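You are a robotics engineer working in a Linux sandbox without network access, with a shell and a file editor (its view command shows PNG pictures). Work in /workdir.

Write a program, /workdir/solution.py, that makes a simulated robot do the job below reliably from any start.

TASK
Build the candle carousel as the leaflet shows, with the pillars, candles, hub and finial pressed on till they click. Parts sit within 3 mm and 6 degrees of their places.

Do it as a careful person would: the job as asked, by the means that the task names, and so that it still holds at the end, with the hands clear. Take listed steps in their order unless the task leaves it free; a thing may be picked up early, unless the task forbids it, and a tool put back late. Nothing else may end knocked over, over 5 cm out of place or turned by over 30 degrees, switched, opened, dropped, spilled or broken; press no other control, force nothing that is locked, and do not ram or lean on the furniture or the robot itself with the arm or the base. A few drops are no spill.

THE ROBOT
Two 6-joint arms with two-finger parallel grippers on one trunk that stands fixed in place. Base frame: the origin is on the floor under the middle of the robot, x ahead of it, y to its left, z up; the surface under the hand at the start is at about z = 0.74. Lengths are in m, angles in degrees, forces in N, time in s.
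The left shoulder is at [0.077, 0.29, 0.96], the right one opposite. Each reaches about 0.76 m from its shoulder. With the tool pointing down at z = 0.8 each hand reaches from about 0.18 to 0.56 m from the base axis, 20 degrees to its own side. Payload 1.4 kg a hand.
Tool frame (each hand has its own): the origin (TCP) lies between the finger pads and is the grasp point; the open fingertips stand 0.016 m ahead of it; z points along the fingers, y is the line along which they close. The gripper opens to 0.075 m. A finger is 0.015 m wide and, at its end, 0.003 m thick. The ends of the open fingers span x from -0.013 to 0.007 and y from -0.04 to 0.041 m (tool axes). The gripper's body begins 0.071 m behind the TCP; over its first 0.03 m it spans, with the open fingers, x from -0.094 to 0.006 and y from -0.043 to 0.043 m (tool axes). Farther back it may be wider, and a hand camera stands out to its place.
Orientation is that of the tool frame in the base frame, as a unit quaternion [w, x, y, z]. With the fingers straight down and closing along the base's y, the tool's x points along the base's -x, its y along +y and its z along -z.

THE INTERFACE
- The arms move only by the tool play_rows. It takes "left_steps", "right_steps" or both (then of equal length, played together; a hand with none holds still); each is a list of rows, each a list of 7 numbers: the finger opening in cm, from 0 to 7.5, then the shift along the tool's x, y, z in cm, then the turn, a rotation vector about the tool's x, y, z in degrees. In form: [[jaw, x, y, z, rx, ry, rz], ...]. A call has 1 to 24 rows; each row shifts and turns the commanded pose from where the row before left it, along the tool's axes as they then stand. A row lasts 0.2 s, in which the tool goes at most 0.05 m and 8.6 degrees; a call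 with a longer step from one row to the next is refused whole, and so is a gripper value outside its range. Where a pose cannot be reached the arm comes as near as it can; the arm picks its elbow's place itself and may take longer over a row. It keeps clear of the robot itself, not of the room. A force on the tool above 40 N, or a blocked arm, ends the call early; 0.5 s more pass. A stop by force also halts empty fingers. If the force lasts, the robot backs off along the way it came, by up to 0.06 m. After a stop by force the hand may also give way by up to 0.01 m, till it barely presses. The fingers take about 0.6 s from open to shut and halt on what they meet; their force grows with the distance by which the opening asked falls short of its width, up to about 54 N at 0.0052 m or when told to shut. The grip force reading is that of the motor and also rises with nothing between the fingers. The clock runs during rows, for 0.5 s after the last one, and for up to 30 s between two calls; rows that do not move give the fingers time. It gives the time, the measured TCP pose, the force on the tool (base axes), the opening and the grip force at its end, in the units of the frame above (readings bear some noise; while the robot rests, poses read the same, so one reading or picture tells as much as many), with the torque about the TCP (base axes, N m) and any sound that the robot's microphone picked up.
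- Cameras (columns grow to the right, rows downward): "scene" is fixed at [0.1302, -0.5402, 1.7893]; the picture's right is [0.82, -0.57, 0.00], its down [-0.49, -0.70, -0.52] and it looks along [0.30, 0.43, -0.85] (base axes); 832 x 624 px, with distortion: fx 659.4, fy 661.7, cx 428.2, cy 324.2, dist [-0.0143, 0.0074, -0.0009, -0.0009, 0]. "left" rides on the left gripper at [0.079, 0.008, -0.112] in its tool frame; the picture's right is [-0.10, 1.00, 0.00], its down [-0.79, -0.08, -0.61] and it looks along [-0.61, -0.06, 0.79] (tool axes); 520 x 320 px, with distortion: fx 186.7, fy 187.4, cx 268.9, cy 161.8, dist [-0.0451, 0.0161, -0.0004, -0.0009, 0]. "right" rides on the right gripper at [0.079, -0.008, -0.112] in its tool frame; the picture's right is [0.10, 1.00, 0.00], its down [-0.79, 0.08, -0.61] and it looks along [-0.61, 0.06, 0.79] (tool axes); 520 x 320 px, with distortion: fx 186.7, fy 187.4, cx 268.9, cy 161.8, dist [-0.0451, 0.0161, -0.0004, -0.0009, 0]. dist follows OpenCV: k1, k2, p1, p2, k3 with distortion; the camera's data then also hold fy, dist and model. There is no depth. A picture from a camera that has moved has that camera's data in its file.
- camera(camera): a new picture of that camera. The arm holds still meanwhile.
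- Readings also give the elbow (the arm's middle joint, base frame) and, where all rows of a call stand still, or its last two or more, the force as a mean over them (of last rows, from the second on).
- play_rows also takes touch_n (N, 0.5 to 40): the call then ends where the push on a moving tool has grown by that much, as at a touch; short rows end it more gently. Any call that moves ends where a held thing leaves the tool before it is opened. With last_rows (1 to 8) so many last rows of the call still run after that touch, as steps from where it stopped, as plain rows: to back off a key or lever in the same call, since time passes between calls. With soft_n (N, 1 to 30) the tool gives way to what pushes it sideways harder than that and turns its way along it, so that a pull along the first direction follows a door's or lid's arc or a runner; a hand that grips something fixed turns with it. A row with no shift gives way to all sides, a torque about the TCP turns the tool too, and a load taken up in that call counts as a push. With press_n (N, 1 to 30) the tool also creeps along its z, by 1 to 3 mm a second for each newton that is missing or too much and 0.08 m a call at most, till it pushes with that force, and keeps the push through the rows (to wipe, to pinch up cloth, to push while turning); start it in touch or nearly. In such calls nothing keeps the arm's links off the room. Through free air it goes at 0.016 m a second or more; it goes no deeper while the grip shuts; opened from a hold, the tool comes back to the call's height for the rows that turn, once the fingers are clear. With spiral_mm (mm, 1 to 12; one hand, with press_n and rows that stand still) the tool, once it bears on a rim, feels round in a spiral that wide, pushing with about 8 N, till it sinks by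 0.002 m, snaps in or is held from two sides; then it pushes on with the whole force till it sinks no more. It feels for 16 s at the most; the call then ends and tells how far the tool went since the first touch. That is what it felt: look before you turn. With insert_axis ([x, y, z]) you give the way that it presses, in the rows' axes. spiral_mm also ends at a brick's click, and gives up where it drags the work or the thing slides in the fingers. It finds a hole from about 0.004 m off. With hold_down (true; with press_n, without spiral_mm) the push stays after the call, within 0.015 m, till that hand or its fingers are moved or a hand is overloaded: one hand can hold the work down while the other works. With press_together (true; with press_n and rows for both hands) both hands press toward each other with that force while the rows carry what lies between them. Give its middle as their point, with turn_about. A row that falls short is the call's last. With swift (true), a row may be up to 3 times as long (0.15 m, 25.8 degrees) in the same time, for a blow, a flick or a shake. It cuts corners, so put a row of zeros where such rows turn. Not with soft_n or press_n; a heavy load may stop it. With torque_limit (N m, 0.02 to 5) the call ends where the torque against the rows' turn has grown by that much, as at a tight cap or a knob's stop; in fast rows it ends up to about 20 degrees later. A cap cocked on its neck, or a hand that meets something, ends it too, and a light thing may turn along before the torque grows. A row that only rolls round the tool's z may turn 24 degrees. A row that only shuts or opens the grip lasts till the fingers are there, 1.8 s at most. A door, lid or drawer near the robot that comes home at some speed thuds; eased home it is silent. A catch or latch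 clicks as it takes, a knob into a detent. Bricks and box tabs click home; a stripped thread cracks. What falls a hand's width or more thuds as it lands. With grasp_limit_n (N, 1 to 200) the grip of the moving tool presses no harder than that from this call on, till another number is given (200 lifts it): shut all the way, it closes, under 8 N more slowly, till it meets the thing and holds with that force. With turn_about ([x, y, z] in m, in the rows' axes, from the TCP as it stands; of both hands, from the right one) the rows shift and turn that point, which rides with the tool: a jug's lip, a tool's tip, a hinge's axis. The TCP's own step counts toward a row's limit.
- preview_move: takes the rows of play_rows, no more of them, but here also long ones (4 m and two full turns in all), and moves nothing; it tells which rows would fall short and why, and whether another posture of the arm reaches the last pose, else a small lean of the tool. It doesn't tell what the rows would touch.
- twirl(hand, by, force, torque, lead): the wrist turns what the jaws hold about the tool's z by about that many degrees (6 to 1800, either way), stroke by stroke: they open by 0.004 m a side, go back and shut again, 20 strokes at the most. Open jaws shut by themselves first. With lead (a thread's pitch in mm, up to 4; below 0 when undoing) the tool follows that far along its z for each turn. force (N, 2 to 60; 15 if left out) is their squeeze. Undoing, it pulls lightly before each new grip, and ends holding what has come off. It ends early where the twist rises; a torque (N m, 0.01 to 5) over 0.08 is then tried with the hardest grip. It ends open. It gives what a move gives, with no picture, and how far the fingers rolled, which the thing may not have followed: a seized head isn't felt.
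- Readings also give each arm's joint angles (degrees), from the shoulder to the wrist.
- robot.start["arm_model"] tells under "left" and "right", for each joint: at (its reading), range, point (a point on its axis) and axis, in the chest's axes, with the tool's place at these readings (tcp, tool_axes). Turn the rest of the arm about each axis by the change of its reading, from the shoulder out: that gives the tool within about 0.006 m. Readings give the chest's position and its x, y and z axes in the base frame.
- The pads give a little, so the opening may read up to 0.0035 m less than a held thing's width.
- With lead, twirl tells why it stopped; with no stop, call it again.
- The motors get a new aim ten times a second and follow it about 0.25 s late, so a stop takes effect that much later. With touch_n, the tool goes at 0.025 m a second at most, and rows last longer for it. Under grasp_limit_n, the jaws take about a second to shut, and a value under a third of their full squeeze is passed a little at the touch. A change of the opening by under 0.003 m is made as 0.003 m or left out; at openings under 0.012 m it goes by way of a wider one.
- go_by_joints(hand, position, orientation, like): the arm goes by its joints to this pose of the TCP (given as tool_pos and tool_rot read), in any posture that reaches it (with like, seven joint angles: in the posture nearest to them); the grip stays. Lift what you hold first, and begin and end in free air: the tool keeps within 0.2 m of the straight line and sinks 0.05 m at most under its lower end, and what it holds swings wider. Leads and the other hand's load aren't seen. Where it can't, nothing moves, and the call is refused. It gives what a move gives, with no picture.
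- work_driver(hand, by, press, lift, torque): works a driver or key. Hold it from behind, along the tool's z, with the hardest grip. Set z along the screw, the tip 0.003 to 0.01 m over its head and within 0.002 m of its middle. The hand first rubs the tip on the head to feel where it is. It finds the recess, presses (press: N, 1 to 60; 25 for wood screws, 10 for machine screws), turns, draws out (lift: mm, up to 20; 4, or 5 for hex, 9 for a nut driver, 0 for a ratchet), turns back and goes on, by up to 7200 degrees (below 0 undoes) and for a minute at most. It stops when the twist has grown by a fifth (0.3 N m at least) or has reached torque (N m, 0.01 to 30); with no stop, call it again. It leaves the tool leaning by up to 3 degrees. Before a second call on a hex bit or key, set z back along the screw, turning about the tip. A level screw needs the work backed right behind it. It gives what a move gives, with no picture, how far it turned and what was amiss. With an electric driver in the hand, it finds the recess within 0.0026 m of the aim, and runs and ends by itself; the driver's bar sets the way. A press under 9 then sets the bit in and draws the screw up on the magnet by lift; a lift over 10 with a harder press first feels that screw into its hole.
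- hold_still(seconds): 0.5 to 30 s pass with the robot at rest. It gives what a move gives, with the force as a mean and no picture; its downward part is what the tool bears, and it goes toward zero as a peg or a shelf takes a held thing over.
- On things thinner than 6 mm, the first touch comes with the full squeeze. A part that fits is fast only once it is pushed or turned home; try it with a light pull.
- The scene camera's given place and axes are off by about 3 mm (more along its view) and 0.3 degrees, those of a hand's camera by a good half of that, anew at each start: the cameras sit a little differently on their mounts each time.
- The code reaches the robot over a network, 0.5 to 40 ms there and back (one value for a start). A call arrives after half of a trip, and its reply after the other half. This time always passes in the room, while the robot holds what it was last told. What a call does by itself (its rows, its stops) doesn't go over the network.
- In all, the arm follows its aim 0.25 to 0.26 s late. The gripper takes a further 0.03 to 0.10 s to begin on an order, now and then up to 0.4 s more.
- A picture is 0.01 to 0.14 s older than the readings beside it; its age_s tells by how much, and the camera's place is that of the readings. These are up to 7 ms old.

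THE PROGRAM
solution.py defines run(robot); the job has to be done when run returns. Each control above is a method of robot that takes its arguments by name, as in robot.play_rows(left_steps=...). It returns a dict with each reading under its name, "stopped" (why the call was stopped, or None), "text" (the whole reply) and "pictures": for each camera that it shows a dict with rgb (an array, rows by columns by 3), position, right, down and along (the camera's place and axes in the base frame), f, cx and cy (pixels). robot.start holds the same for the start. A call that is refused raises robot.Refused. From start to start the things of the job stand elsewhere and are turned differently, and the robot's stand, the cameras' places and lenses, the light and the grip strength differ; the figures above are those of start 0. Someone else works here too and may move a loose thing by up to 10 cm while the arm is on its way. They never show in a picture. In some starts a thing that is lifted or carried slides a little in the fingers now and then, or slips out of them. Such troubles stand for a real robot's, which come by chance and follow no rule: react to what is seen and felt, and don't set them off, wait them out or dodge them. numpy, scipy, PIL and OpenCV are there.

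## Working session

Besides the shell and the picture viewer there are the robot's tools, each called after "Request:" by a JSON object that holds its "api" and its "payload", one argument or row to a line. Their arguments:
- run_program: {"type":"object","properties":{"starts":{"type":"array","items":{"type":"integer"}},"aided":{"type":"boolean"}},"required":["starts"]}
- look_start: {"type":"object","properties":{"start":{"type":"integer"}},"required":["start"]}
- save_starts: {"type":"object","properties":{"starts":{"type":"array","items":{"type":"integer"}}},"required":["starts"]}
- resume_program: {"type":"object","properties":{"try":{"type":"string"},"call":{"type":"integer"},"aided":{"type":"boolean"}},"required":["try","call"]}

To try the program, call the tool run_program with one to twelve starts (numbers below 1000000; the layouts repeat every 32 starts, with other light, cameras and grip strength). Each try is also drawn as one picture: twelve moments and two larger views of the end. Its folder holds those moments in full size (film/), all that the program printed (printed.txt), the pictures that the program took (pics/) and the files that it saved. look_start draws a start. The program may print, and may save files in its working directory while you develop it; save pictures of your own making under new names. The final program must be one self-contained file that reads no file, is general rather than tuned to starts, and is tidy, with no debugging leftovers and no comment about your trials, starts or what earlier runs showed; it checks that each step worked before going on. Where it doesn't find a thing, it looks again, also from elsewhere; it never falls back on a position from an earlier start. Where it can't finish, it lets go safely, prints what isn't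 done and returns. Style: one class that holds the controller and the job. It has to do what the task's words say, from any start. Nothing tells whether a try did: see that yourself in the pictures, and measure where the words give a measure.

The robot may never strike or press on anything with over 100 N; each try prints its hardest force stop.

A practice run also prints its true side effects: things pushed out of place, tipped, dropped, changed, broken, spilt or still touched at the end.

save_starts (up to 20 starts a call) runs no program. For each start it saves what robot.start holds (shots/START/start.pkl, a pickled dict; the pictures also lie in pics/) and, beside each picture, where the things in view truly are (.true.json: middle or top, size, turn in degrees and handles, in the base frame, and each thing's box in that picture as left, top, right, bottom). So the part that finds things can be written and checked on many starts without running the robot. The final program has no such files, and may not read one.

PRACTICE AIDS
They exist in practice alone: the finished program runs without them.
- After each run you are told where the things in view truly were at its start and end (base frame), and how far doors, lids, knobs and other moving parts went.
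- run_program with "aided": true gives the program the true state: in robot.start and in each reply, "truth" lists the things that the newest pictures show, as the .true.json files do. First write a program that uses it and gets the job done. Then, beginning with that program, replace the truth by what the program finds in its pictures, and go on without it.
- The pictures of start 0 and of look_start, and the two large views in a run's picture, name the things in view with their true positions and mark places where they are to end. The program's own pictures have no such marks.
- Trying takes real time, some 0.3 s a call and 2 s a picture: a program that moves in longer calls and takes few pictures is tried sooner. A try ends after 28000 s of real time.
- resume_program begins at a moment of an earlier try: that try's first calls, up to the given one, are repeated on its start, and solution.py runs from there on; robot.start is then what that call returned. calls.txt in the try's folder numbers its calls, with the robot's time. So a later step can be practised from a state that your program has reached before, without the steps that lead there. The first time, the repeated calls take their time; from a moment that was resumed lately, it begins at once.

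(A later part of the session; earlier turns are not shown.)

Request:
{"api": "run_program", "payload": {
  "starts": [25,89,73,41,80,19],
  "aided": true
}}

```text
start 25: the program ran to its end; ended at 100 s after 49 calls; force stops 0; side effects: none; picture: runs/054_start25/film.png
truly, at the start (base frame, m): carousel base middle [0.51, 0.092, 0.756], turned -89.0 degrees; turntable middle [0.458, -0.414, 0.83], turned -10.0 degrees; fir tree middle [0.532, -0.088, 0.771], turned 162.0 degrees; fir tree middle [0.318, -0.219, 0.771], turned -29.0 degrees; fir tree middle [0.326, -0.263, 0.771], turned 180.0 degrees; three-armed yoke middle [0.721, -0.209, 0.752], turned 114.0 degrees; vane middle [0.523, 0.601, 0.747], turned 103.0 degrees; vane middle [0.448, 0.373, 0.767], turned -2.0 degrees; vane middle [0.445, 0.298, 0.767], turned -2.0 degrees; vane middle [0.732, 0.456, 0.747], turned 22.0 degrees; vane middle [0.648, 0.221, 0.747], turned -80.0 degrees; vane middle [0.637, 0.342, 0.747], turned -27.0 degrees; pillar middle [0.446, -0.065, 0.825], turned -88.0 degrees; candle middle [0.391, -0.067, 0.783], turned -88.0 degrees; pillar middle [0.448, -0.117, 0.825], turned -88.0 degrees; candle middle [0.393, -0.118, 0.783], turned -88.0 degrees
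truly, at the end (base frame, m): carousel base middle [0.51, 0.092, 0.756], turned -89.0 degrees; turntable middle [0.458, -0.414, 0.83], turned -10.0 degrees; fir tree middle [0.532, -0.088, 0.771], turned 162.0 degrees; fir tree middle [0.318, -0.219, 0.771], turned -29.0 degrees; fir tree middle [0.326, -0.263, 0.771], turned 180.0 degrees; three-armed yoke middle [0.721, -0.209, 0.752], turned 114.0 degrees; vane middle [0.523, 0.601, 0.747], turned 103.0 degrees; vane middle [0.448, 0.373, 0.767], turned -2.0 degrees; vane middle [0.445, 0.298, 0.767], turned -2.0 degrees; vane middle [0.857, 0.541, 0.747], turned -128.0 degrees; vane middle [0.594, 0.19, 0.747], turned -33.0 degrees; vane middle [0.417, 0.585, 0.747], turned 129.0 degrees; pillar middle [0.446, -0.065, 0.825], turned -88.0 degrees; candle middle [0.391, -0.067, 0.783], turned -88.0 degrees; pillar middle [0.448, -0.117, 0.825], turned -88.0 degrees; candle middle [0.393, -0.118, 0.783], turned -88.0 degrees
HALT ('STEP', 'turntable')
real 98s robot 100s clicks 0

start 89: the program ran to its end; ended at 111 s after 63 calls; force stops 0; side effects: none; picture: runs/054_start89/film.png
truly, at the start (base frame, m): carousel base middle [0.51, 0.092, 0.756], turned -89.0 degrees; turntable middle [0.458, -0.414, 0.83], turned -10.0 degrees; fir tree middle [0.532, -0.088, 0.771], turned 162.0 degrees; fir tree middle [0.318, -0.219, 0.771], turned -29.0 degrees; fir tree middle [0.326, -0.263, 0.771], turned 180.0 degrees; three-armed yoke middle [0.721, -0.209, 0.752], turned 114.0 degrees; vane middle [0.523, 0.601, 0.747], turned 103.0 degrees; vane middle [0.448, 0.373, 0.767], turned -2.0 degrees; vane middle [0.445, 0.298, 0.767], turned -2.0 degrees; vane middle [0.732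, 0.456, 0.747], turned 22.0 degrees; vane middle [0.648, 0.221, 0.747], turned -81.0 degrees; vane middle [0.637, 0.342, 0.747], turned -27.0 degrees; pillar middle [0.446, -0.065, 0.825], turned -88.0 degrees; candle middle [0.391, -0.067, 0.783], turned -88.0 degrees; pillar middle [0.448, -0.117, 0.825], turned -88.0 degrees; candle middle [0.393, -0.118, 0.783], turned -88.0 degrees
truly, at the end (base frame, m): carousel base middle [0.51, 0.092, 0.756], turned -89.0 degrees; turntable middle [0.458, -0.414, 0.83], turned -10.0 degrees; fir tree middle [0.532, -0.088, 0.771], turned 162.0 degrees; fir tree middle [0.318, -0.219, 0.771], turned -29.0 degrees; fir tree middle [0.326, -0.263, 0.771], turned 180.0 degrees; three-armed yoke middle [0.721, -0.209, 0.752], turned 114.0 degrees; vane middle [0.523, 0.601, 0.747], turned 103.0 degrees; vane middle [0.448, 0.373, 0.767], turned -2.0 degrees; vane middle [0.445, 0.298, 0.767], turned -2.0 degrees; vane middle [0.831, 0.556, 0.747], turned -106.0 degrees; vane middle [0.594, 0.19, 0.747], turned -33.0 degrees; vane middle [0.451, 0.448, 0.767], turned -2.0 degrees; pillar middle [0.446, -0.065, 0.825], turned -88.0 degrees; candle middle [0.391, -0.067, 0.783], turned -88.0 degrees; pillar middle [0.448, -0.117, 0.825], turned -88.0 degrees; candle middle [0.393, -0.118, 0.783], turned -88.0 degrees
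HALT ('STEP', 'turntable')
real 109s robot 111s clicks 0

start 73: the program ran to its end; ended at 88 s after 44 calls; force stops 0; side effects: none; picture: runs/054_start73/film.png
truly, at the start (base frame, m): carousel base middle [0.514, 0.035, 0.756], turned -95.0 degrees; turntable middle [0.413, -0.467, 0.838], turned -63.0 degrees; fir tree middle [0.568, -0.164, 0.771], turned 24.0 degrees; fir tree middle [0.304, -0.32, 0.751], turned 176.0 degrees; fir tree middle [0.614, -0.175, 0.771], turned -170.0 degrees; three-armed yoke middle [0.629, -0.374, 0.752], turned -6.0 degrees; vane middle [0.451, 0.411, 0.767], turned -3.0 degrees; vane middle [0.448, 0.336, 0.767], turned -3.0 degrees; vane middle [0.355, 0.273, 0.747], turned 110.0 degrees; vane middle [0.648, 0.465, 0.747], turned 17.0 degrees; vane middle [0.484, 0.543, 0.747], turned -63.0 degrees; vane middle [0.655, 0.249, 0.747], turned -157.0 degrees; pillar middle [0.457, -0.153, 0.825], turned -98.0 degrees; candle middle [0.403, -0.146, 0.783], turned -98.0 degrees; pillar middle [0.45, -0.205, 0.825], turned -98.0 degrees; candle middle [0.396, -0.198, 0.783], turned -98.0 degrees
truly, at the end (base frame, m): carousel base middle [0.514, 0.035, 0.756], turned -95.0 degrees; turntable middle [0.413, -0.467, 0.838], turned -63.0 degrees; fir tree middle [0.568, -0.164, 0.771], turned 24.0 degrees; fir tree middle [0.304, -0.32, 0.751], turned 176.0 degrees; fir tree middle [0.614, -0.175, 0.771], turned -170.0 degrees; three-armed yoke middle [0.629, -0.374, 0.752], turned -6.0 degrees; vane middle [0.451, 0.411, 0.767], turned -3.0 degrees; vane middle [0.448, 0.336, 0.767], turned -3.0 degrees; vane middle [0.357, 0.274, 0.747], turned 112.0 degrees; vane middle [0.685,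 0.418, 0.747], turned 41.0 degrees; vane middle [0.484, 0.543, 0.747], turned -63.0 degrees; vane middle [0.581, 0.3, 0.747], turned -86.0 degrees; pillar middle [0.457, -0.153, 0.825], turned -98.0 degrees; candle middle [0.403, -0.146, 0.783], turned -98.0 degrees; pillar middle [0.45, -0.205, 0.825], turned -98.0 degrees; candle middle [0.396, -0.198, 0.783], turned -98.0 degrees
HALT ('STEP', 'turntable')
real 70s robot 88s clicks 0

start 41: the program ran to its end; ended at 96 s after 43 calls; force stops 0; side effects: none; picture: runs/054_start41/film.png
truly, at the start (base frame, m): carousel base middle [0.514, 0.035, 0.756], turned -95.0 degrees; turntable middle [0.413, -0.467, 0.838], turned -63.0 degrees; fir tree middle [0.568, -0.164, 0.771], turned 24.0 degrees; fir tree middle [0.304, -0.32, 0.751], turned 176.0 degrees; fir tree middle [0.614, -0.175, 0.771], turned -170.0 degrees; three-armed yoke middle [0.629, -0.374, 0.752], turned -6.0 degrees; vane middle [0.451, 0.411, 0.767], turned -3.0 degrees; vane middle [0.448, 0.336, 0.767], turned -3.0 degrees; vane middle [0.352, 0.272, 0.747], turned 108.0 degrees; vane middle [0.648, 0.468, 0.747], turned 14.0 degrees; vane middle [0.484, 0.543, 0.747], turned -63.0 degrees; vane middle [0.656, 0.246, 0.747], turned -159.0 degrees; pillar middle [0.457, -0.153, 0.825], turned -98.0 degrees; candle middle [0.403, -0.146, 0.783], turned -98.0 degrees; pillar middle [0.45, -0.205, 0.825], turned -98.0 degrees; candle middle [0.396, -0.198, 0.783], turned -98.0 degrees
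truly, at the end (base frame, m): carousel base middle [0.514, 0.035, 0.756], turned -95.0 degrees; turntable middle [0.338, -0.569, 0.83], turned -61.0 degrees; fir tree middle [0.568, -0.164, 0.771], turned 24.0 degrees; fir tree middle [0.304, -0.32, 0.751], turned 176.0 degrees; fir tree middle [0.614, -0.175, 0.771], turned -170.0 degrees; three-armed yoke middle [0.629, -0.374, 0.752], turned -6.0 degrees; vane middle [0.451, 0.411, 0.767], turned -3.0 degrees; vane middle [0.448, 0.336, 0.767], turned -3.0 degrees; vane middle [0.357, 0.274, 0.747], turned 112.0 degrees; vane middle [0.688, 0.412, 0.747], turned 42.0 degrees; vane middle [0.484, 0.543, 0.747], turned -63.0 degrees; vane middle [0.581, 0.3, 0.747], turned -86.0 degrees; pillar middle [0.457, -0.153, 0.825], turned -98.0 degrees; candle middle [0.403, -0.146, 0.783], turned -98.0 degrees; pillar middle [0.45, -0.205, 0.825], turned -98.0 degrees; candle middle [0.396, -0.198, 0.783], turned -98.0 degrees
HALT ('STEP', 'turntable')
real 86s robot 96s clicks 0

start 80: the program ran to its end; ended at 64 s after 25 calls; force stops 0; side effects: none; picture: runs/054_start80/film.png
truly, at the start (base frame, m): carousel base middle [0.532, 0.021, 0.756], turned -85.0 degrees; turntable middle [0.427, -0.516, 0.83], turned -63.0 degrees; fir tree middle [0.311, -0.163, 0.771], turned -88.0 degrees; fir tree middle [0.354, 0.002, 0.771], turned 57.0 degrees; fir tree middle [0.317, -0.105, 0.771], turned 130.0 degrees; three-armed yoke middle [0.614, -0.341, 0.752], turned 21.0 degrees; vane middle [0.402, 0.351, 0.767], turned 9.0 degrees; vane middle [0.612, 0.457, 0.747], turned 54.0 degrees; vane middle [0.424, 0.203, 0.767], turned 9.0 degrees; vane middle [0.459, 0.504, 0.747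], turned -21.0 degrees; vane middle [0.768, 0.301, 0.747], turned 92.0 degrees; vane middle [0.572, 0.225, 0.767], turned 9.0 degrees; pillar middle [0.473, -0.178, 0.825], turned -90.0 degrees; candle middle [0.418, -0.178, 0.783], turned -90.0 degrees; pillar middle [0.473, -0.23, 0.825], turned -90.0 degrees; candle middle [0.418, -0.23, 0.783], turned -90.0 degrees
truly, at the end (base frame, m): carousel base middle [0.532, 0.021, 0.756], turned -85.0 degrees; turntable middle [0.427, -0.516, 0.83], turned -63.0 degrees; fir tree middle [0.311, -0.163, 0.771], turned -88.0 degrees; fir tree middle [0.354, 0.002, 0.771], turned 57.0 degrees; fir tree middle [0.317, -0.105, 0.771], turned 130.0 degrees; three-armed yoke middle [0.614, -0.341, 0.752], turned 21.0 degrees; vane middle [0.402, 0.351, 0.767], turned 9.0 degrees; vane middle [0.612, 0.457, 0.747], turned 54.0 degrees; vane middle [0.424, 0.203, 0.767], turned 9.0 degrees; vane middle [0.459, 0.504, 0.747], turned -21.0 degrees; vane middle [0.828, 0.431, 0.747], turned -134.0 degrees; vane middle [0.572, 0.225, 0.767], turned 9.0 degrees; pillar middle [0.473, -0.178, 0.825], turned -90.0 degrees; candle middle [0.418, -0.178, 0.783], turned -90.0 degrees; pillar middle [0.473, -0.23, 0.825], turned -90.0 degrees; candle middle [0.418, -0.23, 0.783], turned -90.0 degrees
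HALT ('STEP', 'turntable')
real 66s robot 64s clicks 0

start 19: the program ran to its end; ended at 105 s after 49 calls; force stops 0; side effects: none; picture: runs/054_start19/film.png
truly, at the start (base frame, m): carousel base middle [0.559, -0.004, 0.756], turned -96.0 degrees; turntable middle [0.443, -0.436, 0.844], turned -126.0 degrees; fir tree middle [0.365, -0.119, 0.771], turned -95.0 degrees; fir tree middle [0.321, -0.035, 0.771], turned -122.0 degrees; fir tree middle [0.577, -0.16, 0.771], turned -178.0 degrees; three-armed yoke middle [0.646, -0.403, 0.752], turned -105.0 degrees; vane middle [0.44, 0.365, 0.767], turned 0.0 degrees; vane middle [0.444, 0.251, 0.755], turned 82.0 degrees; vane middle [0.316, 0.194, 0.747], turned -87.0 degrees; vane middle [0.455, 0.485, 0.747], turned 136.0 degrees; vane middle [0.698, 0.357, 0.747], turned 14.0 degrees; vane middle [0.63, 0.208, 0.747], turned -151.0 degrees; pillar middle [0.475, -0.176, 0.825], turned -87.0 degrees; candle middle [0.42, -0.179, 0.783], turned -87.0 degrees; pillar middle [0.478, -0.228, 0.825], turned -87.0 degrees; candle middle [0.423, -0.231, 0.783], turned -87.0 degrees
truly, at the end (base frame, m): carousel base middle [0.559, -0.004, 0.756], turned -96.0 degrees; turntable middle [0.443, -0.436, 0.844], turned -126.0 degrees; fir tree middle [0.365, -0.119, 0.771], turned -95.0 degrees; fir tree middle [0.321, -0.035, 0.771], turned -122.0 degrees; fir tree middle [0.577, -0.16, 0.771], turned -178.0 degrees; three-armed yoke middle [0.646, -0.403, 0.752], turned -105.0 degrees; vane middle [0.44, 0.365, 0.767], turned 0.0 degrees; vane middle [0.444, 0.251, 0.755], turned 82.0 degrees; vane middle [0.316, 0.194, 0.747], turned -87.0 degrees; vane middle [0.455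, 0.485, 0.747], turned 136.0 degrees; vane middle [0.586, 0.496, 0.747], turned -13.0 degrees; vane middle [0.63, 0.208, 0.747], turned -151.0 degrees; pillar middle [0.475, -0.176, 0.825], turned -87.0 degrees; candle middle [0.42, -0.179, 0.783], turned -87.0 degrees; pillar middle [0.478, -0.228, 0.825], turned -87.0 degrees; candle middle [0.423, -0.231, 0.783], turned -87.0 degrees
HALT ('STEP', 'turntable')
real 101s robot 105s clicks 0
```

```bash
cd /workdir; cat lg.sh; for s in 25 89; do echo == $s; grep -v -E 'LOOK|DOUBT|CHECKP' runs/054_start$s/log.txt | grep -v 'new \[' | cut -c1-200 | head -60; done
```

```text
#!/bin/bash
# lg.sh RUN[.START] pattern [from] [count] [width]
r=${1%%.*}; s='*'; [[ $1 == *.* ]] && s=${1##*.}
f=$(ls -d /workdir/runs/$(printf %03d $r)_start$s | head -1)/log.txt
grep -n -E "$2" $f | sed 's/  */ /g; s/\[ /[/g' | tail -n +${3:-1} | head -${4:-60} | cut -c1-${5:-170}
== 25

[0]    STEP survey
[0]    pick vane [ 23.5 -35.2   0.    0.   -0.   19.2] 3 56 59
[0]    pick vane [-11.  -40.8   0.    0.   -0.   19.2] 3 53 56
[0]    pick vane [-39.4 -15.3   0.   -0.    0.   19.2] 3 54 57
[0]    pick vane [0. 0. 0. 0. 0. 0.] 3 0 65
[0]    CATCH [709.5 393.8 751.9] rate 2.2 cost inf None
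[0]    CATCH [577.7 316.7 752.3] rate 2.2 cost 2.3 ('left', array([ 0.4,  0.6, -0.7]), array([-0.4,  0.8,  0.4]))
[16]    SIGHT vane 1.27 was 0.02 [570.3 235.7 753.2] False [-23.7 -17.5  -0.3]
[16]    SIGHT vane 1.09 was 0.13 [724.9 368.3 753.3] False [ 15.3 -25.4   0.9]
[16]    caught up [-0.3 -0.2  0.6] [578.1 286.5 753.1] lead 4.6
[25]    gentle 9.2
[26]    shut 9.2 0.0 [-2.3 -1.   0.2]
[27]    load 0.86/54
[31]    SIGHT vane 1.27 was 0.02 [794.1 350.1 753. ] False [ 69.3 -18.   -0.3]
[31]    SIGHT vane 1.16 was 0.15 [550.6 213.3 753.2] False [-20.  -22.7   0.6]
[41]    load 0.56/57
[41]    SIGHT vane 1.28 was 0.08 [841.6 356.3 752.5] False [47.   6.6  0.4]
[48]    RELEASED vane 0.74/97 [-0.7  3.1  1.4] tilt 0.8

[48]    STEP survey
[48]    SIGHT vane 1.29 was 0.05 [877.  373.3 752.9] False [35.4 17.   0.3]
[48]    pick vane [0. 0. 0. 0. 0. 0.] 3 0 6
[48]    pick vane [0. 0. 0. 0. 0. 0.] 3 0 18
[48]    pick vane [ 6.8  5.3  0.  -0.   0.   3.9] 3 39 40
[48]    CATCH [883.8 378.5 753. ] rate 2.1 cost inf None
[55]    SIGHT vane 1.30 was 0.17 [897.1 390.4 752.9] False [13.2 11.9  0. ]
[60]    SIGHT vane 1.20 was 0.39 [907.2 404.7 754.4] False [10.1 14.2  2.1]
[65]    SIGHT vane 1.13 was 0.27 [918.7 423.7 753.5] False [11.8 19.7 -1. ]
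[74]    SIGHT vane 1.17 was 0.22 [930.2 468.1 753.4] False [11.3 44.8 -0.3]

[100]    STEP turntable
== 89

[0]    STEP survey
[0]    pick vane [-42.2 -17.1   0.   -0.   -0.   20.7] 3 52 55
[0]    pick vane [-11.4 -44.1   0.   -0.   -0.   20.7] 3 56 59
[0]    pick vane [0. 0. 0. 0. 0. 0.] 3 0 70
[0]    pick vane [ 23.9 -35.6   0.   -0.    0.   19.5] 3 55 58
[0]    CATCH [709.  389.5 752.9] rate 2.1 cost inf None
[0]    CATCH [576.4 310.5 753.2] rate 2.2 cost 1.8 ('left', array([ 0.5,  0.5, -0.7]), array([-0.2,  0.9,  0.5]))
[16]    SIGHT vane 1.28 was 0.03 [568.5 232.  753.2] False [-22.4 -16.1  -0. ]
[16]    SIGHT vane 0.99 was 0.10 [728.4 366.6 751.6] False [ 19.4 -23.   -1.5]
[16]    caught up [-0.6  0.1 -0. ] [577.  282.2 753.2] lead 4.9
[26]    gentle 9.5
[28]    shut 9.1 0.0 [-2.4 -0.4 -1.1]
[29]    load 0.88/50
[32]    SIGHT vane 1.23 was 0.01 [800.8 346.3 752.1] False [ 72.3 -20.3   0.5]
[32]    SIGHT vane 1.18 was 0.14 [548.1 211.4 765.7] False [-20.5 -20.6  12.8]
[42]    load 0.61/18
[42]    SIGHT vane 1.26 was 0.08 [845.2 353.9 752.9] False [47.4  8.4 -5.6]
[45]    load 0.59/16
[54]    down 13 -1.5,-0.4,1.0/0.0 -0.5,-0.3,-1.2/0.0 -0.5,-0.1,-1.3/0.0 -0.6,0.1,-1.5/1.3 0.4,0.6,-3.0/2.6 1.6,0.7,-6.0/1.3 1.4,0.3,-11.7/0.6
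[54]    home [1.4 0.3 0.3] [ 0.2 -0.2 -0. ] soft 2.7
[56]    push 1 [ 0.8  0.1 -0.5] 0
[58]    RELEASED vane 0.94/72 [ 0.3  0.5 -0. ] tilt 1.9
[58]    SIGHT vane 1.00 was 0.00 [546.  363.6 764.2] True [-299.1    9.7   11.1]

[58]    STEP survey
[58]    SIGHT vane 1.29 was 0.24 [909.9 401.9 751.5] False [364.   38.6 -12.7]
[58]    pick vane [0. 0. 0. 0. 0. 0.] 3 0 20
[58]    pick vane [5.5 9.1 0.  0.  0.  4.8] 3 32 35
[58]    CATCH [915.3 410.9 751.4] rate 2.4 cost inf None
[65]    SIGHT vane 1.30 was 0.22 [922.1 424.6 752.4] False [ 6.7 13.7  1.1]
[70]    SIGHT vane 1.28 was 0.23 [931.2 448.  751.2] False [ 9.1 23.2 -0.8]

[111]    STEP turntable
```

```bash
cd /workdir; for s in 73 41 80 19; do echo == $s; grep -v -E 'LOOK|DOUBT|CHECKP' runs/054_start$s/log.txt | grep -v 'new \[' | cut -c1-160 | head -40; done; for s in 25 89; do ./lg.sh 53.$s 'SIGHT vane.*\[[89][0-9][0-9]' 1 30; done
```

```text
== 73

[0]    STEP survey
[0]    pick vane [ 21.7 -38.5   0.    0.    0.   20.1] 3 57 60
[0]    pick vane [-25.9  35.9   0.    0.    0.   20.1] 3 59 61
[0]    pick vane [0. 0. 0. 0. 0. 0.] 3 0 70
[0]    CATCH [620.4 408.5 753. ] rate 2.2 cost 1.7 ('left', array([ 0.7,  0.2, -0.7]), array([0.3, 0.8, 0.5]))
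[17]    caught up [-0.4  0.3 -0.6] [641.5 388.2 752.7] lead 4.2
[26]    gentle 13.2
[28]    shut 9.0 0.0 [-2.3  0.6 -0.2]
[29]    load 0.08/36
[29]    SLID? 3 0.13/4 0.34/10
[34]    TROUBLE the jaws do not seem to hold the vane

[34]    STEP survey
[34]    SIGHT vane 1.06 was 0.00 [374.6 227.6 752.5] False [-298.1  -86.2   -0.7]
[34]    pick vane [-3.3 -0.3  0.  -0.  -0.   1.5] 3 0 17
[34]    pick vane [0. 0. 0. 0. 0. 0.] 3 0 39
[60]    SIGHT vane 1.21 was 0.47 [645.3 385.1 751.6] False [ 3.1 -1.7 -0.9]
[80]    SIGHT tree 0.72 was 0.26 [ 304.2 -294.3  746.6] False [-5.1 -0.6 -0.6]

[88]    STEP turntable
== 41

[0]    STEP survey
[0]    pick vane [-27.4  40.5   0.    0.    0.   22.2] 3 65 68
[0]    pick vane [ 22.6 -43.2   0.   -0.   -0.   22.2] 3 62 65
[0]    pick vane [0. 0. 0. 0. 0. 0.] 3 0 81
[0]    pick vane [ 3.7  1.4  0.   0.  -0.   1.8] 3 10 67
[0]    CATCH [622.1 404.7 752.3] rate 2.2 cost 1.9 ('left', array([ 0.7,  0.2, -0.7]), array([0.3, 0.8, 0.5]))
[18]    caught up [-0.5  0.2 -0.9] [643.7 383.5 751.4] lead 4.4
[26]    gentle 13.3
[28]    shut 12.3 0.0 [-0.7  0.3  2.9]
[29]    load 0.04/39
[29]    SLID? 2 0.04/2 0.37/22
[34]    TROUBLE the jaws do not seem to hold the vane

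[34]    STEP survey
[34]    SIGHT vane 1.05 was 0.01 [571.5 348.9 762. ] False [-104.7   40.1   10.2]
[34]    pick vane [0. 0. 0. 0. 0. 0.] 3 0 22
[83]    SIGHT candle 0.91 was 0.30 [ 397.3 -199.4  746. ] True [ 10.6  45.4 -19.6]
[87]    SIGHT turntable 1.05 was 0.00 [ 364.6 -535.8  741.4] False [-49.9 -67.1   1.6]

[96]    STEP turntable
== 80

[0]    STEP survey
[0]    pick vane [0. 0. 0. 0. 0. 0.] 3 0 66
[0]    pick vane [44.1 11.2  0.  -0.  -0.  20.7] 3 69 72
[0]    pick vane [0. 0. 0. 0. 0. 0.] 3 0 65
[0]    CATCH [826.3 259.9 752.1] rate 2.1 cost inf None
[20]    SIGHT leaflet 0.71 was 0.59 [783.3 -90.9 741. ] False [  8.3 -16.3  -0. ]
[20]    SIGHT vane 1.23 was 0.04 [861.8 280.  752.9] False [35.5 20.1  0.8]
[36]    SIGHT vane 1.24 was 0.05 [901.9 348.9 753.5] False [40.  68.8  0.8]
[42]    SIGHT vane 1.29 was 0.25 [902.9 371.2 753.4] False [ 1.1 22.3 -0.3]

[64]    STEP turntable
== 19

[0]    STEP survey
[0]    pick vane [0. 0. 0. 0. 0. 0.] 3 0 64
[0]    pick vane [ 17.4 -36.3   0.   -0.   -0.   18.3] 3 60 64
[0]    pick vane [ 0.7 -0.1  0.  -0.  -0.   0.3] 3 0 51
[0]    pick vane [0. 0. 0. 0. 0. 0.] 3 0 81
[0]    pick vane [0. 0. 0. 0. 0. 0.] 3 0 30
[0]    CATCH [654.3 299.  753.3] rate 2.1 cost 3.2 ('left', array([ 0.6, -0. , -0.8]), array([0.7, 0.6, 0.5]))
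[16]    caught up [-0.4 -0.4 -0.8] [672.9 277.  752.5] lead 4.0
[24]    gentle 9.9
[26]    shut 9.2 0.0 [-0.5  0.6 -0.5]
[27]    load 0.16/34
[27]    SLID? 5 0.00/0 0.84/19
[27]    SLID [-10.7  -0.    4.8] [-6.5 -6.  -2.3]
[50]    load 0.74/16
[57]    RELEASED vane 0.12/51 [-1.1  4.6 -0.7] tilt 1.3

[57]    STEP survey
[57]    pick vane [0. 0. 0. 0. 0. 0.] 3 0 5

[105]    STEP turntable
46:[37] SIGHT vane 1.14 was 0.08 [811.9 351.8 753.6] False [17.3 0.9 2.4]
590:[1037] SIGHT vane 1.27 new [851.8 361. 755.6] False 
593:[1037] SIGHT vane 1.31 was 0.09 [886. 380.8 751.6] False [34.1 19.9 -4.5]
596:[1037] SIGHT vane 1.32 new [892.8 386.7 751.8] False 
603:[1037] SIGHT vane 1.31 was 0.55 [896.5 390.6 752.9] False [3.6 4. 1.2]
606:[1037] SIGHT vane 1.29 new [902.2 396.4 752. ] False 
613:[1037] SIGHT vane 1.31 was 0.55 [905.8 400.7 751.6] False [3.6 4.3 -0.2]
616:[1037] SIGHT vane 1.32 new [910. 406.9 752.5] False 
623:[1037] SIGHT vane 1.32 was 0.47 [913. 411.4 752.8] False [3. 4.5 0.4]
626:[1037] SIGHT vane 1.12 new [914.7 415.6 750.8] False 
633:[1037] SIGHT vane 1.29 was 0.53 [920. 423.7 751.9] False [5.4 8.4 0.9]
636:[1037] SIGHT vane 1.30 was 0.10 [930.5 453.8 751.9] False [10.5 30.1 0.2]
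639:[1037] SIGHT vane 1.32 new [931.9 496.1 752.6] False 
646:[1037] SIGHT vane 1.32 was 0.18 [928.8 515.1 751.6] False [-3.1 18.9 -0.8]
649:[1037] SIGHT vane 1.32 was 0.07 [907.8 558.2 751.6] False [-21. 43.1 0.2]
652:[1037] SIGHT vane 1.31 new [885.7 580.7 752.3] False 
659:[1037] SIGHT vane 1.31 was 0.12 [861. 596.8 752.4] False [-24.7 16.2 0.3]
700:[1226] SIGHT vane 1.30 new [921.5 426.7 752.3] False 
703:[1226] SIGHT vane 1.32 was 0.05 [933.2 485.6 752.1] False [11.7 58.7 -0. ]
706:[1226] SIGHT vane 1.07 new [931.5 499. 750.6] False 
45:[43] SIGHT vane 1.19 was 0.01 [848.7 355.5 751. ] False [96.5 -0.1 -2.7]
56:[69] SIGHT vane 1.30 was 0.00 [929.3 442.8 751.4] False [80.5 87.3 0.5]
59:[69] SIGHT vane 1.31 was 0.11 [933.6 479.4 751.4] False [4.3 36.6 0.1]
72:[94] SIGHT vane 1.31 was 0.03 [905.9 555.9 752.4] False [-27.7 76.5 1.3]
82:[109] SIGHT vane 1.26 was 0.22 [840.3 586.2 753.8] False [-65.7 30.2 0.9]
90:[109] SIGHT vane 1.30 was 0.41 [843.2 599.4 752.3] False [3. 11. -1.6]
96:[109] SIGHT vane 1.32 was 0.09 [806.9 605.2 752.3] False [-36.4 5.8 0.3]
153:[219] SIGHT vane 1.28 was 0.00 [870.7 365.8 752.5] False [154. -10.1 1.1]
167:[232] SIGHT vane 1.31 was 0.04 [914.9 410.1 752.9] False [44.2 44.3 0.4]
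171:[232] SIGHT vane 1.30 was 0.10 [929.2 443.5 751.8] False [14.3 33.4 -1. ]
191:[264] SIGHT vane 1.31 was 0.01 [907.1 555.5 751.6] False [-22.1 112. 0.1]
207:[280] SIGHT vane 1.32 was 0.03 [852.8 596.7 751.6] False [-54.2 41.2 0.3]
210:[280] SIGHT vane 1.31 was 0.07 [816.8 605.2 752.7] False [-36.1 8.6 1.4]
279:[377] SIGHT vane 1.30 was 0.26 [813.6 348.3 752.8] False [19.1 -1.9 -2.5]
283:[377] SIGHT vane 1.30 was 0.03 [849. 355.8 751.8] False [35.8 7. -1.7]
296:[413] SIGHT vane 1.32 was 0.00 [930.7 452. 752.6] False [81.8 96.2 0.6]
307:[429] SIGHT vane 1.23 was 0.26 [926.5 496.9 753.3] False [-4. 44.9 0.5]
644:[1002] SIGHT vane 1.08 new [931.9 492.7 750.6] False 
653:[1002] SIGHT vane 1.32 new [931.7 499. 752.5] False 
662:[1002] SIGHT vane 1.32 new [931.8 499.1 752.4] False 
670:[1002] SIGHT vane 1.32 new [931.8 499.1 752.4] False 
684:[1002] SIGHT vane 1.30 new [931.6 499. 752.8] False 
750:[1225] SIGHT vane 1.31 new [932.3 499.2 751.5] False 
758:[1225] SIGHT vane 1.16 new [931.7 495.3 751.8] False 
767:[1225] SIGHT vane 1.31 new [932.3 499.2 751.5] False 
776:[1225] SIGHT vane 1.17 new [931.6 495.3 751.7] False 
785:[1225] SIGHT vane 1.31 new [931.6 499. 752.8] False 
794:[1225] SIGHT vane 1.30 new [931.6 499.1 752.8] False 
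802:[1225] SIGHT vane 1.31 new [931.6 499. 752.8] False 
810:[1225] SIGHT vane 1.31 new [931.6 499.1 752.8] False 
```

```bash
cd /workdir; head -30 runs/054_start73/calls.txt | cut -c1-150; grep -E 'LOOK' runs/054_start73/log.txt | head -8 | cut -c1-200; cat show.py | head -40; sed -n 1,25p src/h_plan.py
```

```text
1 1.1 s hold_still
2 1.1 s camera
3 10.4 s hold_still
4 10.4 s camera
5 11.6 s camera
6 16.6 s play_rows
7 16.6 s camera
8 18.3 s hold_still
9 19.9 s play_rows
10 20.6 s play_rows
11 25.5 s play_rows
12 26.7 s play_rows
13 27.9 s play_rows
14 28.9 s play_rows
15 28.9 s camera
16 31.1 s play_rows
17 32.3 s play_rows
18 33.6 s play_rows
19 34.6 s hold_still
20 34.6 s camera
21 36.9 s hold_still
22 36.9 s camera
23 41.5 s play_rows
24 44.6 s play_rows
25 44.6 s camera
26 49.8 s play_rows
27 49.8 s camera
28 53.7 s play_rows
29 53.7 s camera
30 59.4 s play_rows
[0] LOOK 1 scene moved [0. 0. 0. 0. 0. 0.] 0.01s 
[0] LOOK 3 left moved [-5.2 -4.9 -0.3 -1.9 -2.4 -2. ] 1.10s tray 0.54/330 tree 0.32/43
[17] LOOK 4 left moved [-9.5  6.6 -8.7  0.5  1.5  0.3] 0.48s vane 0.50/89 vane 0.01/125
[29] LOOK 5 left moved [-0.8  0.1 -1.5  0.   0.3  0.2] 0.34s vane 0.00/129 vane 0.08/36
[34] LOOK 6 scene moved [ 0.8  0.6 -0.1 -0.   0.  -0. ] 0.76s vane 0.00/63
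[45] LOOK 8 scene moved [ 0.7  0.1  0.4 -0.   0.   0. ] 0.77s 
[50] LOOK 9 left moved [ 0.8  1.3  0.1 -0.3 -0.1 -0.1] 1.02s 
[54] LOOK 10 left moved [ 0.3  0.7 -0.2  0.2 -0.1 -0.1] 0.69s 
"""show.py run cols scale n[:kind[:width]] ... -> v/m.png (suffix r on n = raw)"""
from dev import *
import glob
_r=(sys.argv[1]+'.*').split('.'); run=glob.glob(f'/workdir/runs/{int(_r[0]):03d}_start{_r[1]}')[0]; cols=int(sys.argv[2]); sc=float(sys.argv[3]); ims=[]
for a in sys.argv[4:]:
    a=a.split(':'); raw=a[0].endswith('r'); v,th,d=load_look(f'{run}/looks/{int(a[0].rstrip("r")):03d}.pkl'); crop=None
    if len(a)>1:
        if a[1]=='tcp': p=min((H[:3,3] for H in d['hands']),key=lambda p:np.linalg.norm(project(v,p)-v.K[:2,2])+1000*np.linalg.norm(p-v.T[:3,3]))
        elif a[1] in 'LR': p=d['hands']['LR'.index(a[1])][:3,3]
        else:
            k=a[1].rstrip('0123456789'); t=[t for t in th if t.kind==k][int(a[1][len(k):] or 0)]; p=apply(t.T,t.shape.centre)
        crop=(*project(v,p),int(a[2]) if len(a)>2 else 120)
    im=draw(v,th,sc,crop,only=[] if raw else None); cv2.putText(im,a[0],(3,14),0,.5,(255,255,255)); ims.append(im)
tile(ims,cols)
    # ------------------------------------------------------------ choosing grips and places

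    def rate(self, arm, tools, jaw, solids, place=None, own=(), ease=0, rise=HOVER):
        """The cost of each tool pose (for a part at some place), come to from above or behind; infinite if impossible.

        Setbacks narrow the margins, and so does `ease`, for a pose that was rated before and has only changed a little.
        """
        ease += min(self.setbacks, 4) / 6
        least_slack, least_room = max(2 - 2 * ease, -0.5) * DEG, (0.5 - 1.5 * ease) * MM
        rise += place.depth + ROD_OVER_PEGS * (place in self.seats["yoke"]) if place else 0
        fussiness = (place.depth > 0) + place.clicks if place else 0
        costs, flat = np.full(tools.shape[:-2], np.inf), tools.reshape(-1, 4, 4)
        lowest = (flat[:, 2, :3] @ HAND_BALLS[:, :3].T + flat[:, 2, 3:] - HAND_BALLS[:, 3]).min(1)
        chosen = np.flatnonzero((lowest > TABLE_Z) & (joints_for(arm, flat)[1] > -4 * DEG))
        if len(chosen):
            both = np.stack([flat[chosen], backed(flat[chosen]), raised(flat[chosen], rise)])
            slack = joints_for(arm, reading_for(arm, both))[1].min(0)
            chosen, both, slack = chosen[slack > least_slack], both[:, slack > least_slack], slack[slack > least_slack]
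        if len(chosen):
            q, balls = joints_for(arm, both)[0], hand_balls(jaw)
            centres, radii = body_balls(arm, q[0], balls)
            room, roofed = clearance(centres, radii, solids + list(own), 0.5), np.zeros(len(chosen))
            for postures in q[1:]:
                clear = room > least_room
                room[clear] = np.minimum(room[clear], clearance(*body_balls(arm, postures[clear], balls), solids, 0.5))
```

```bash
cd /workdir; export OMP_NUM_THREADS=1; python3 show.py 54.73 2 1.6 4 5 && cp v/m.png v/a.png; python3 show.py 54.41 2 1.6 4 5 && cp v/m.png v/b.png; python3 show.py 54.19 2 1.6 4 5; python3 -c "
import cv2,numpy as np
cv2.imwrite('v/m.png',np.vstack([cv2.imread('v/'+n+'.png') for n in 'abm']))"
```

```text
(no output)
```

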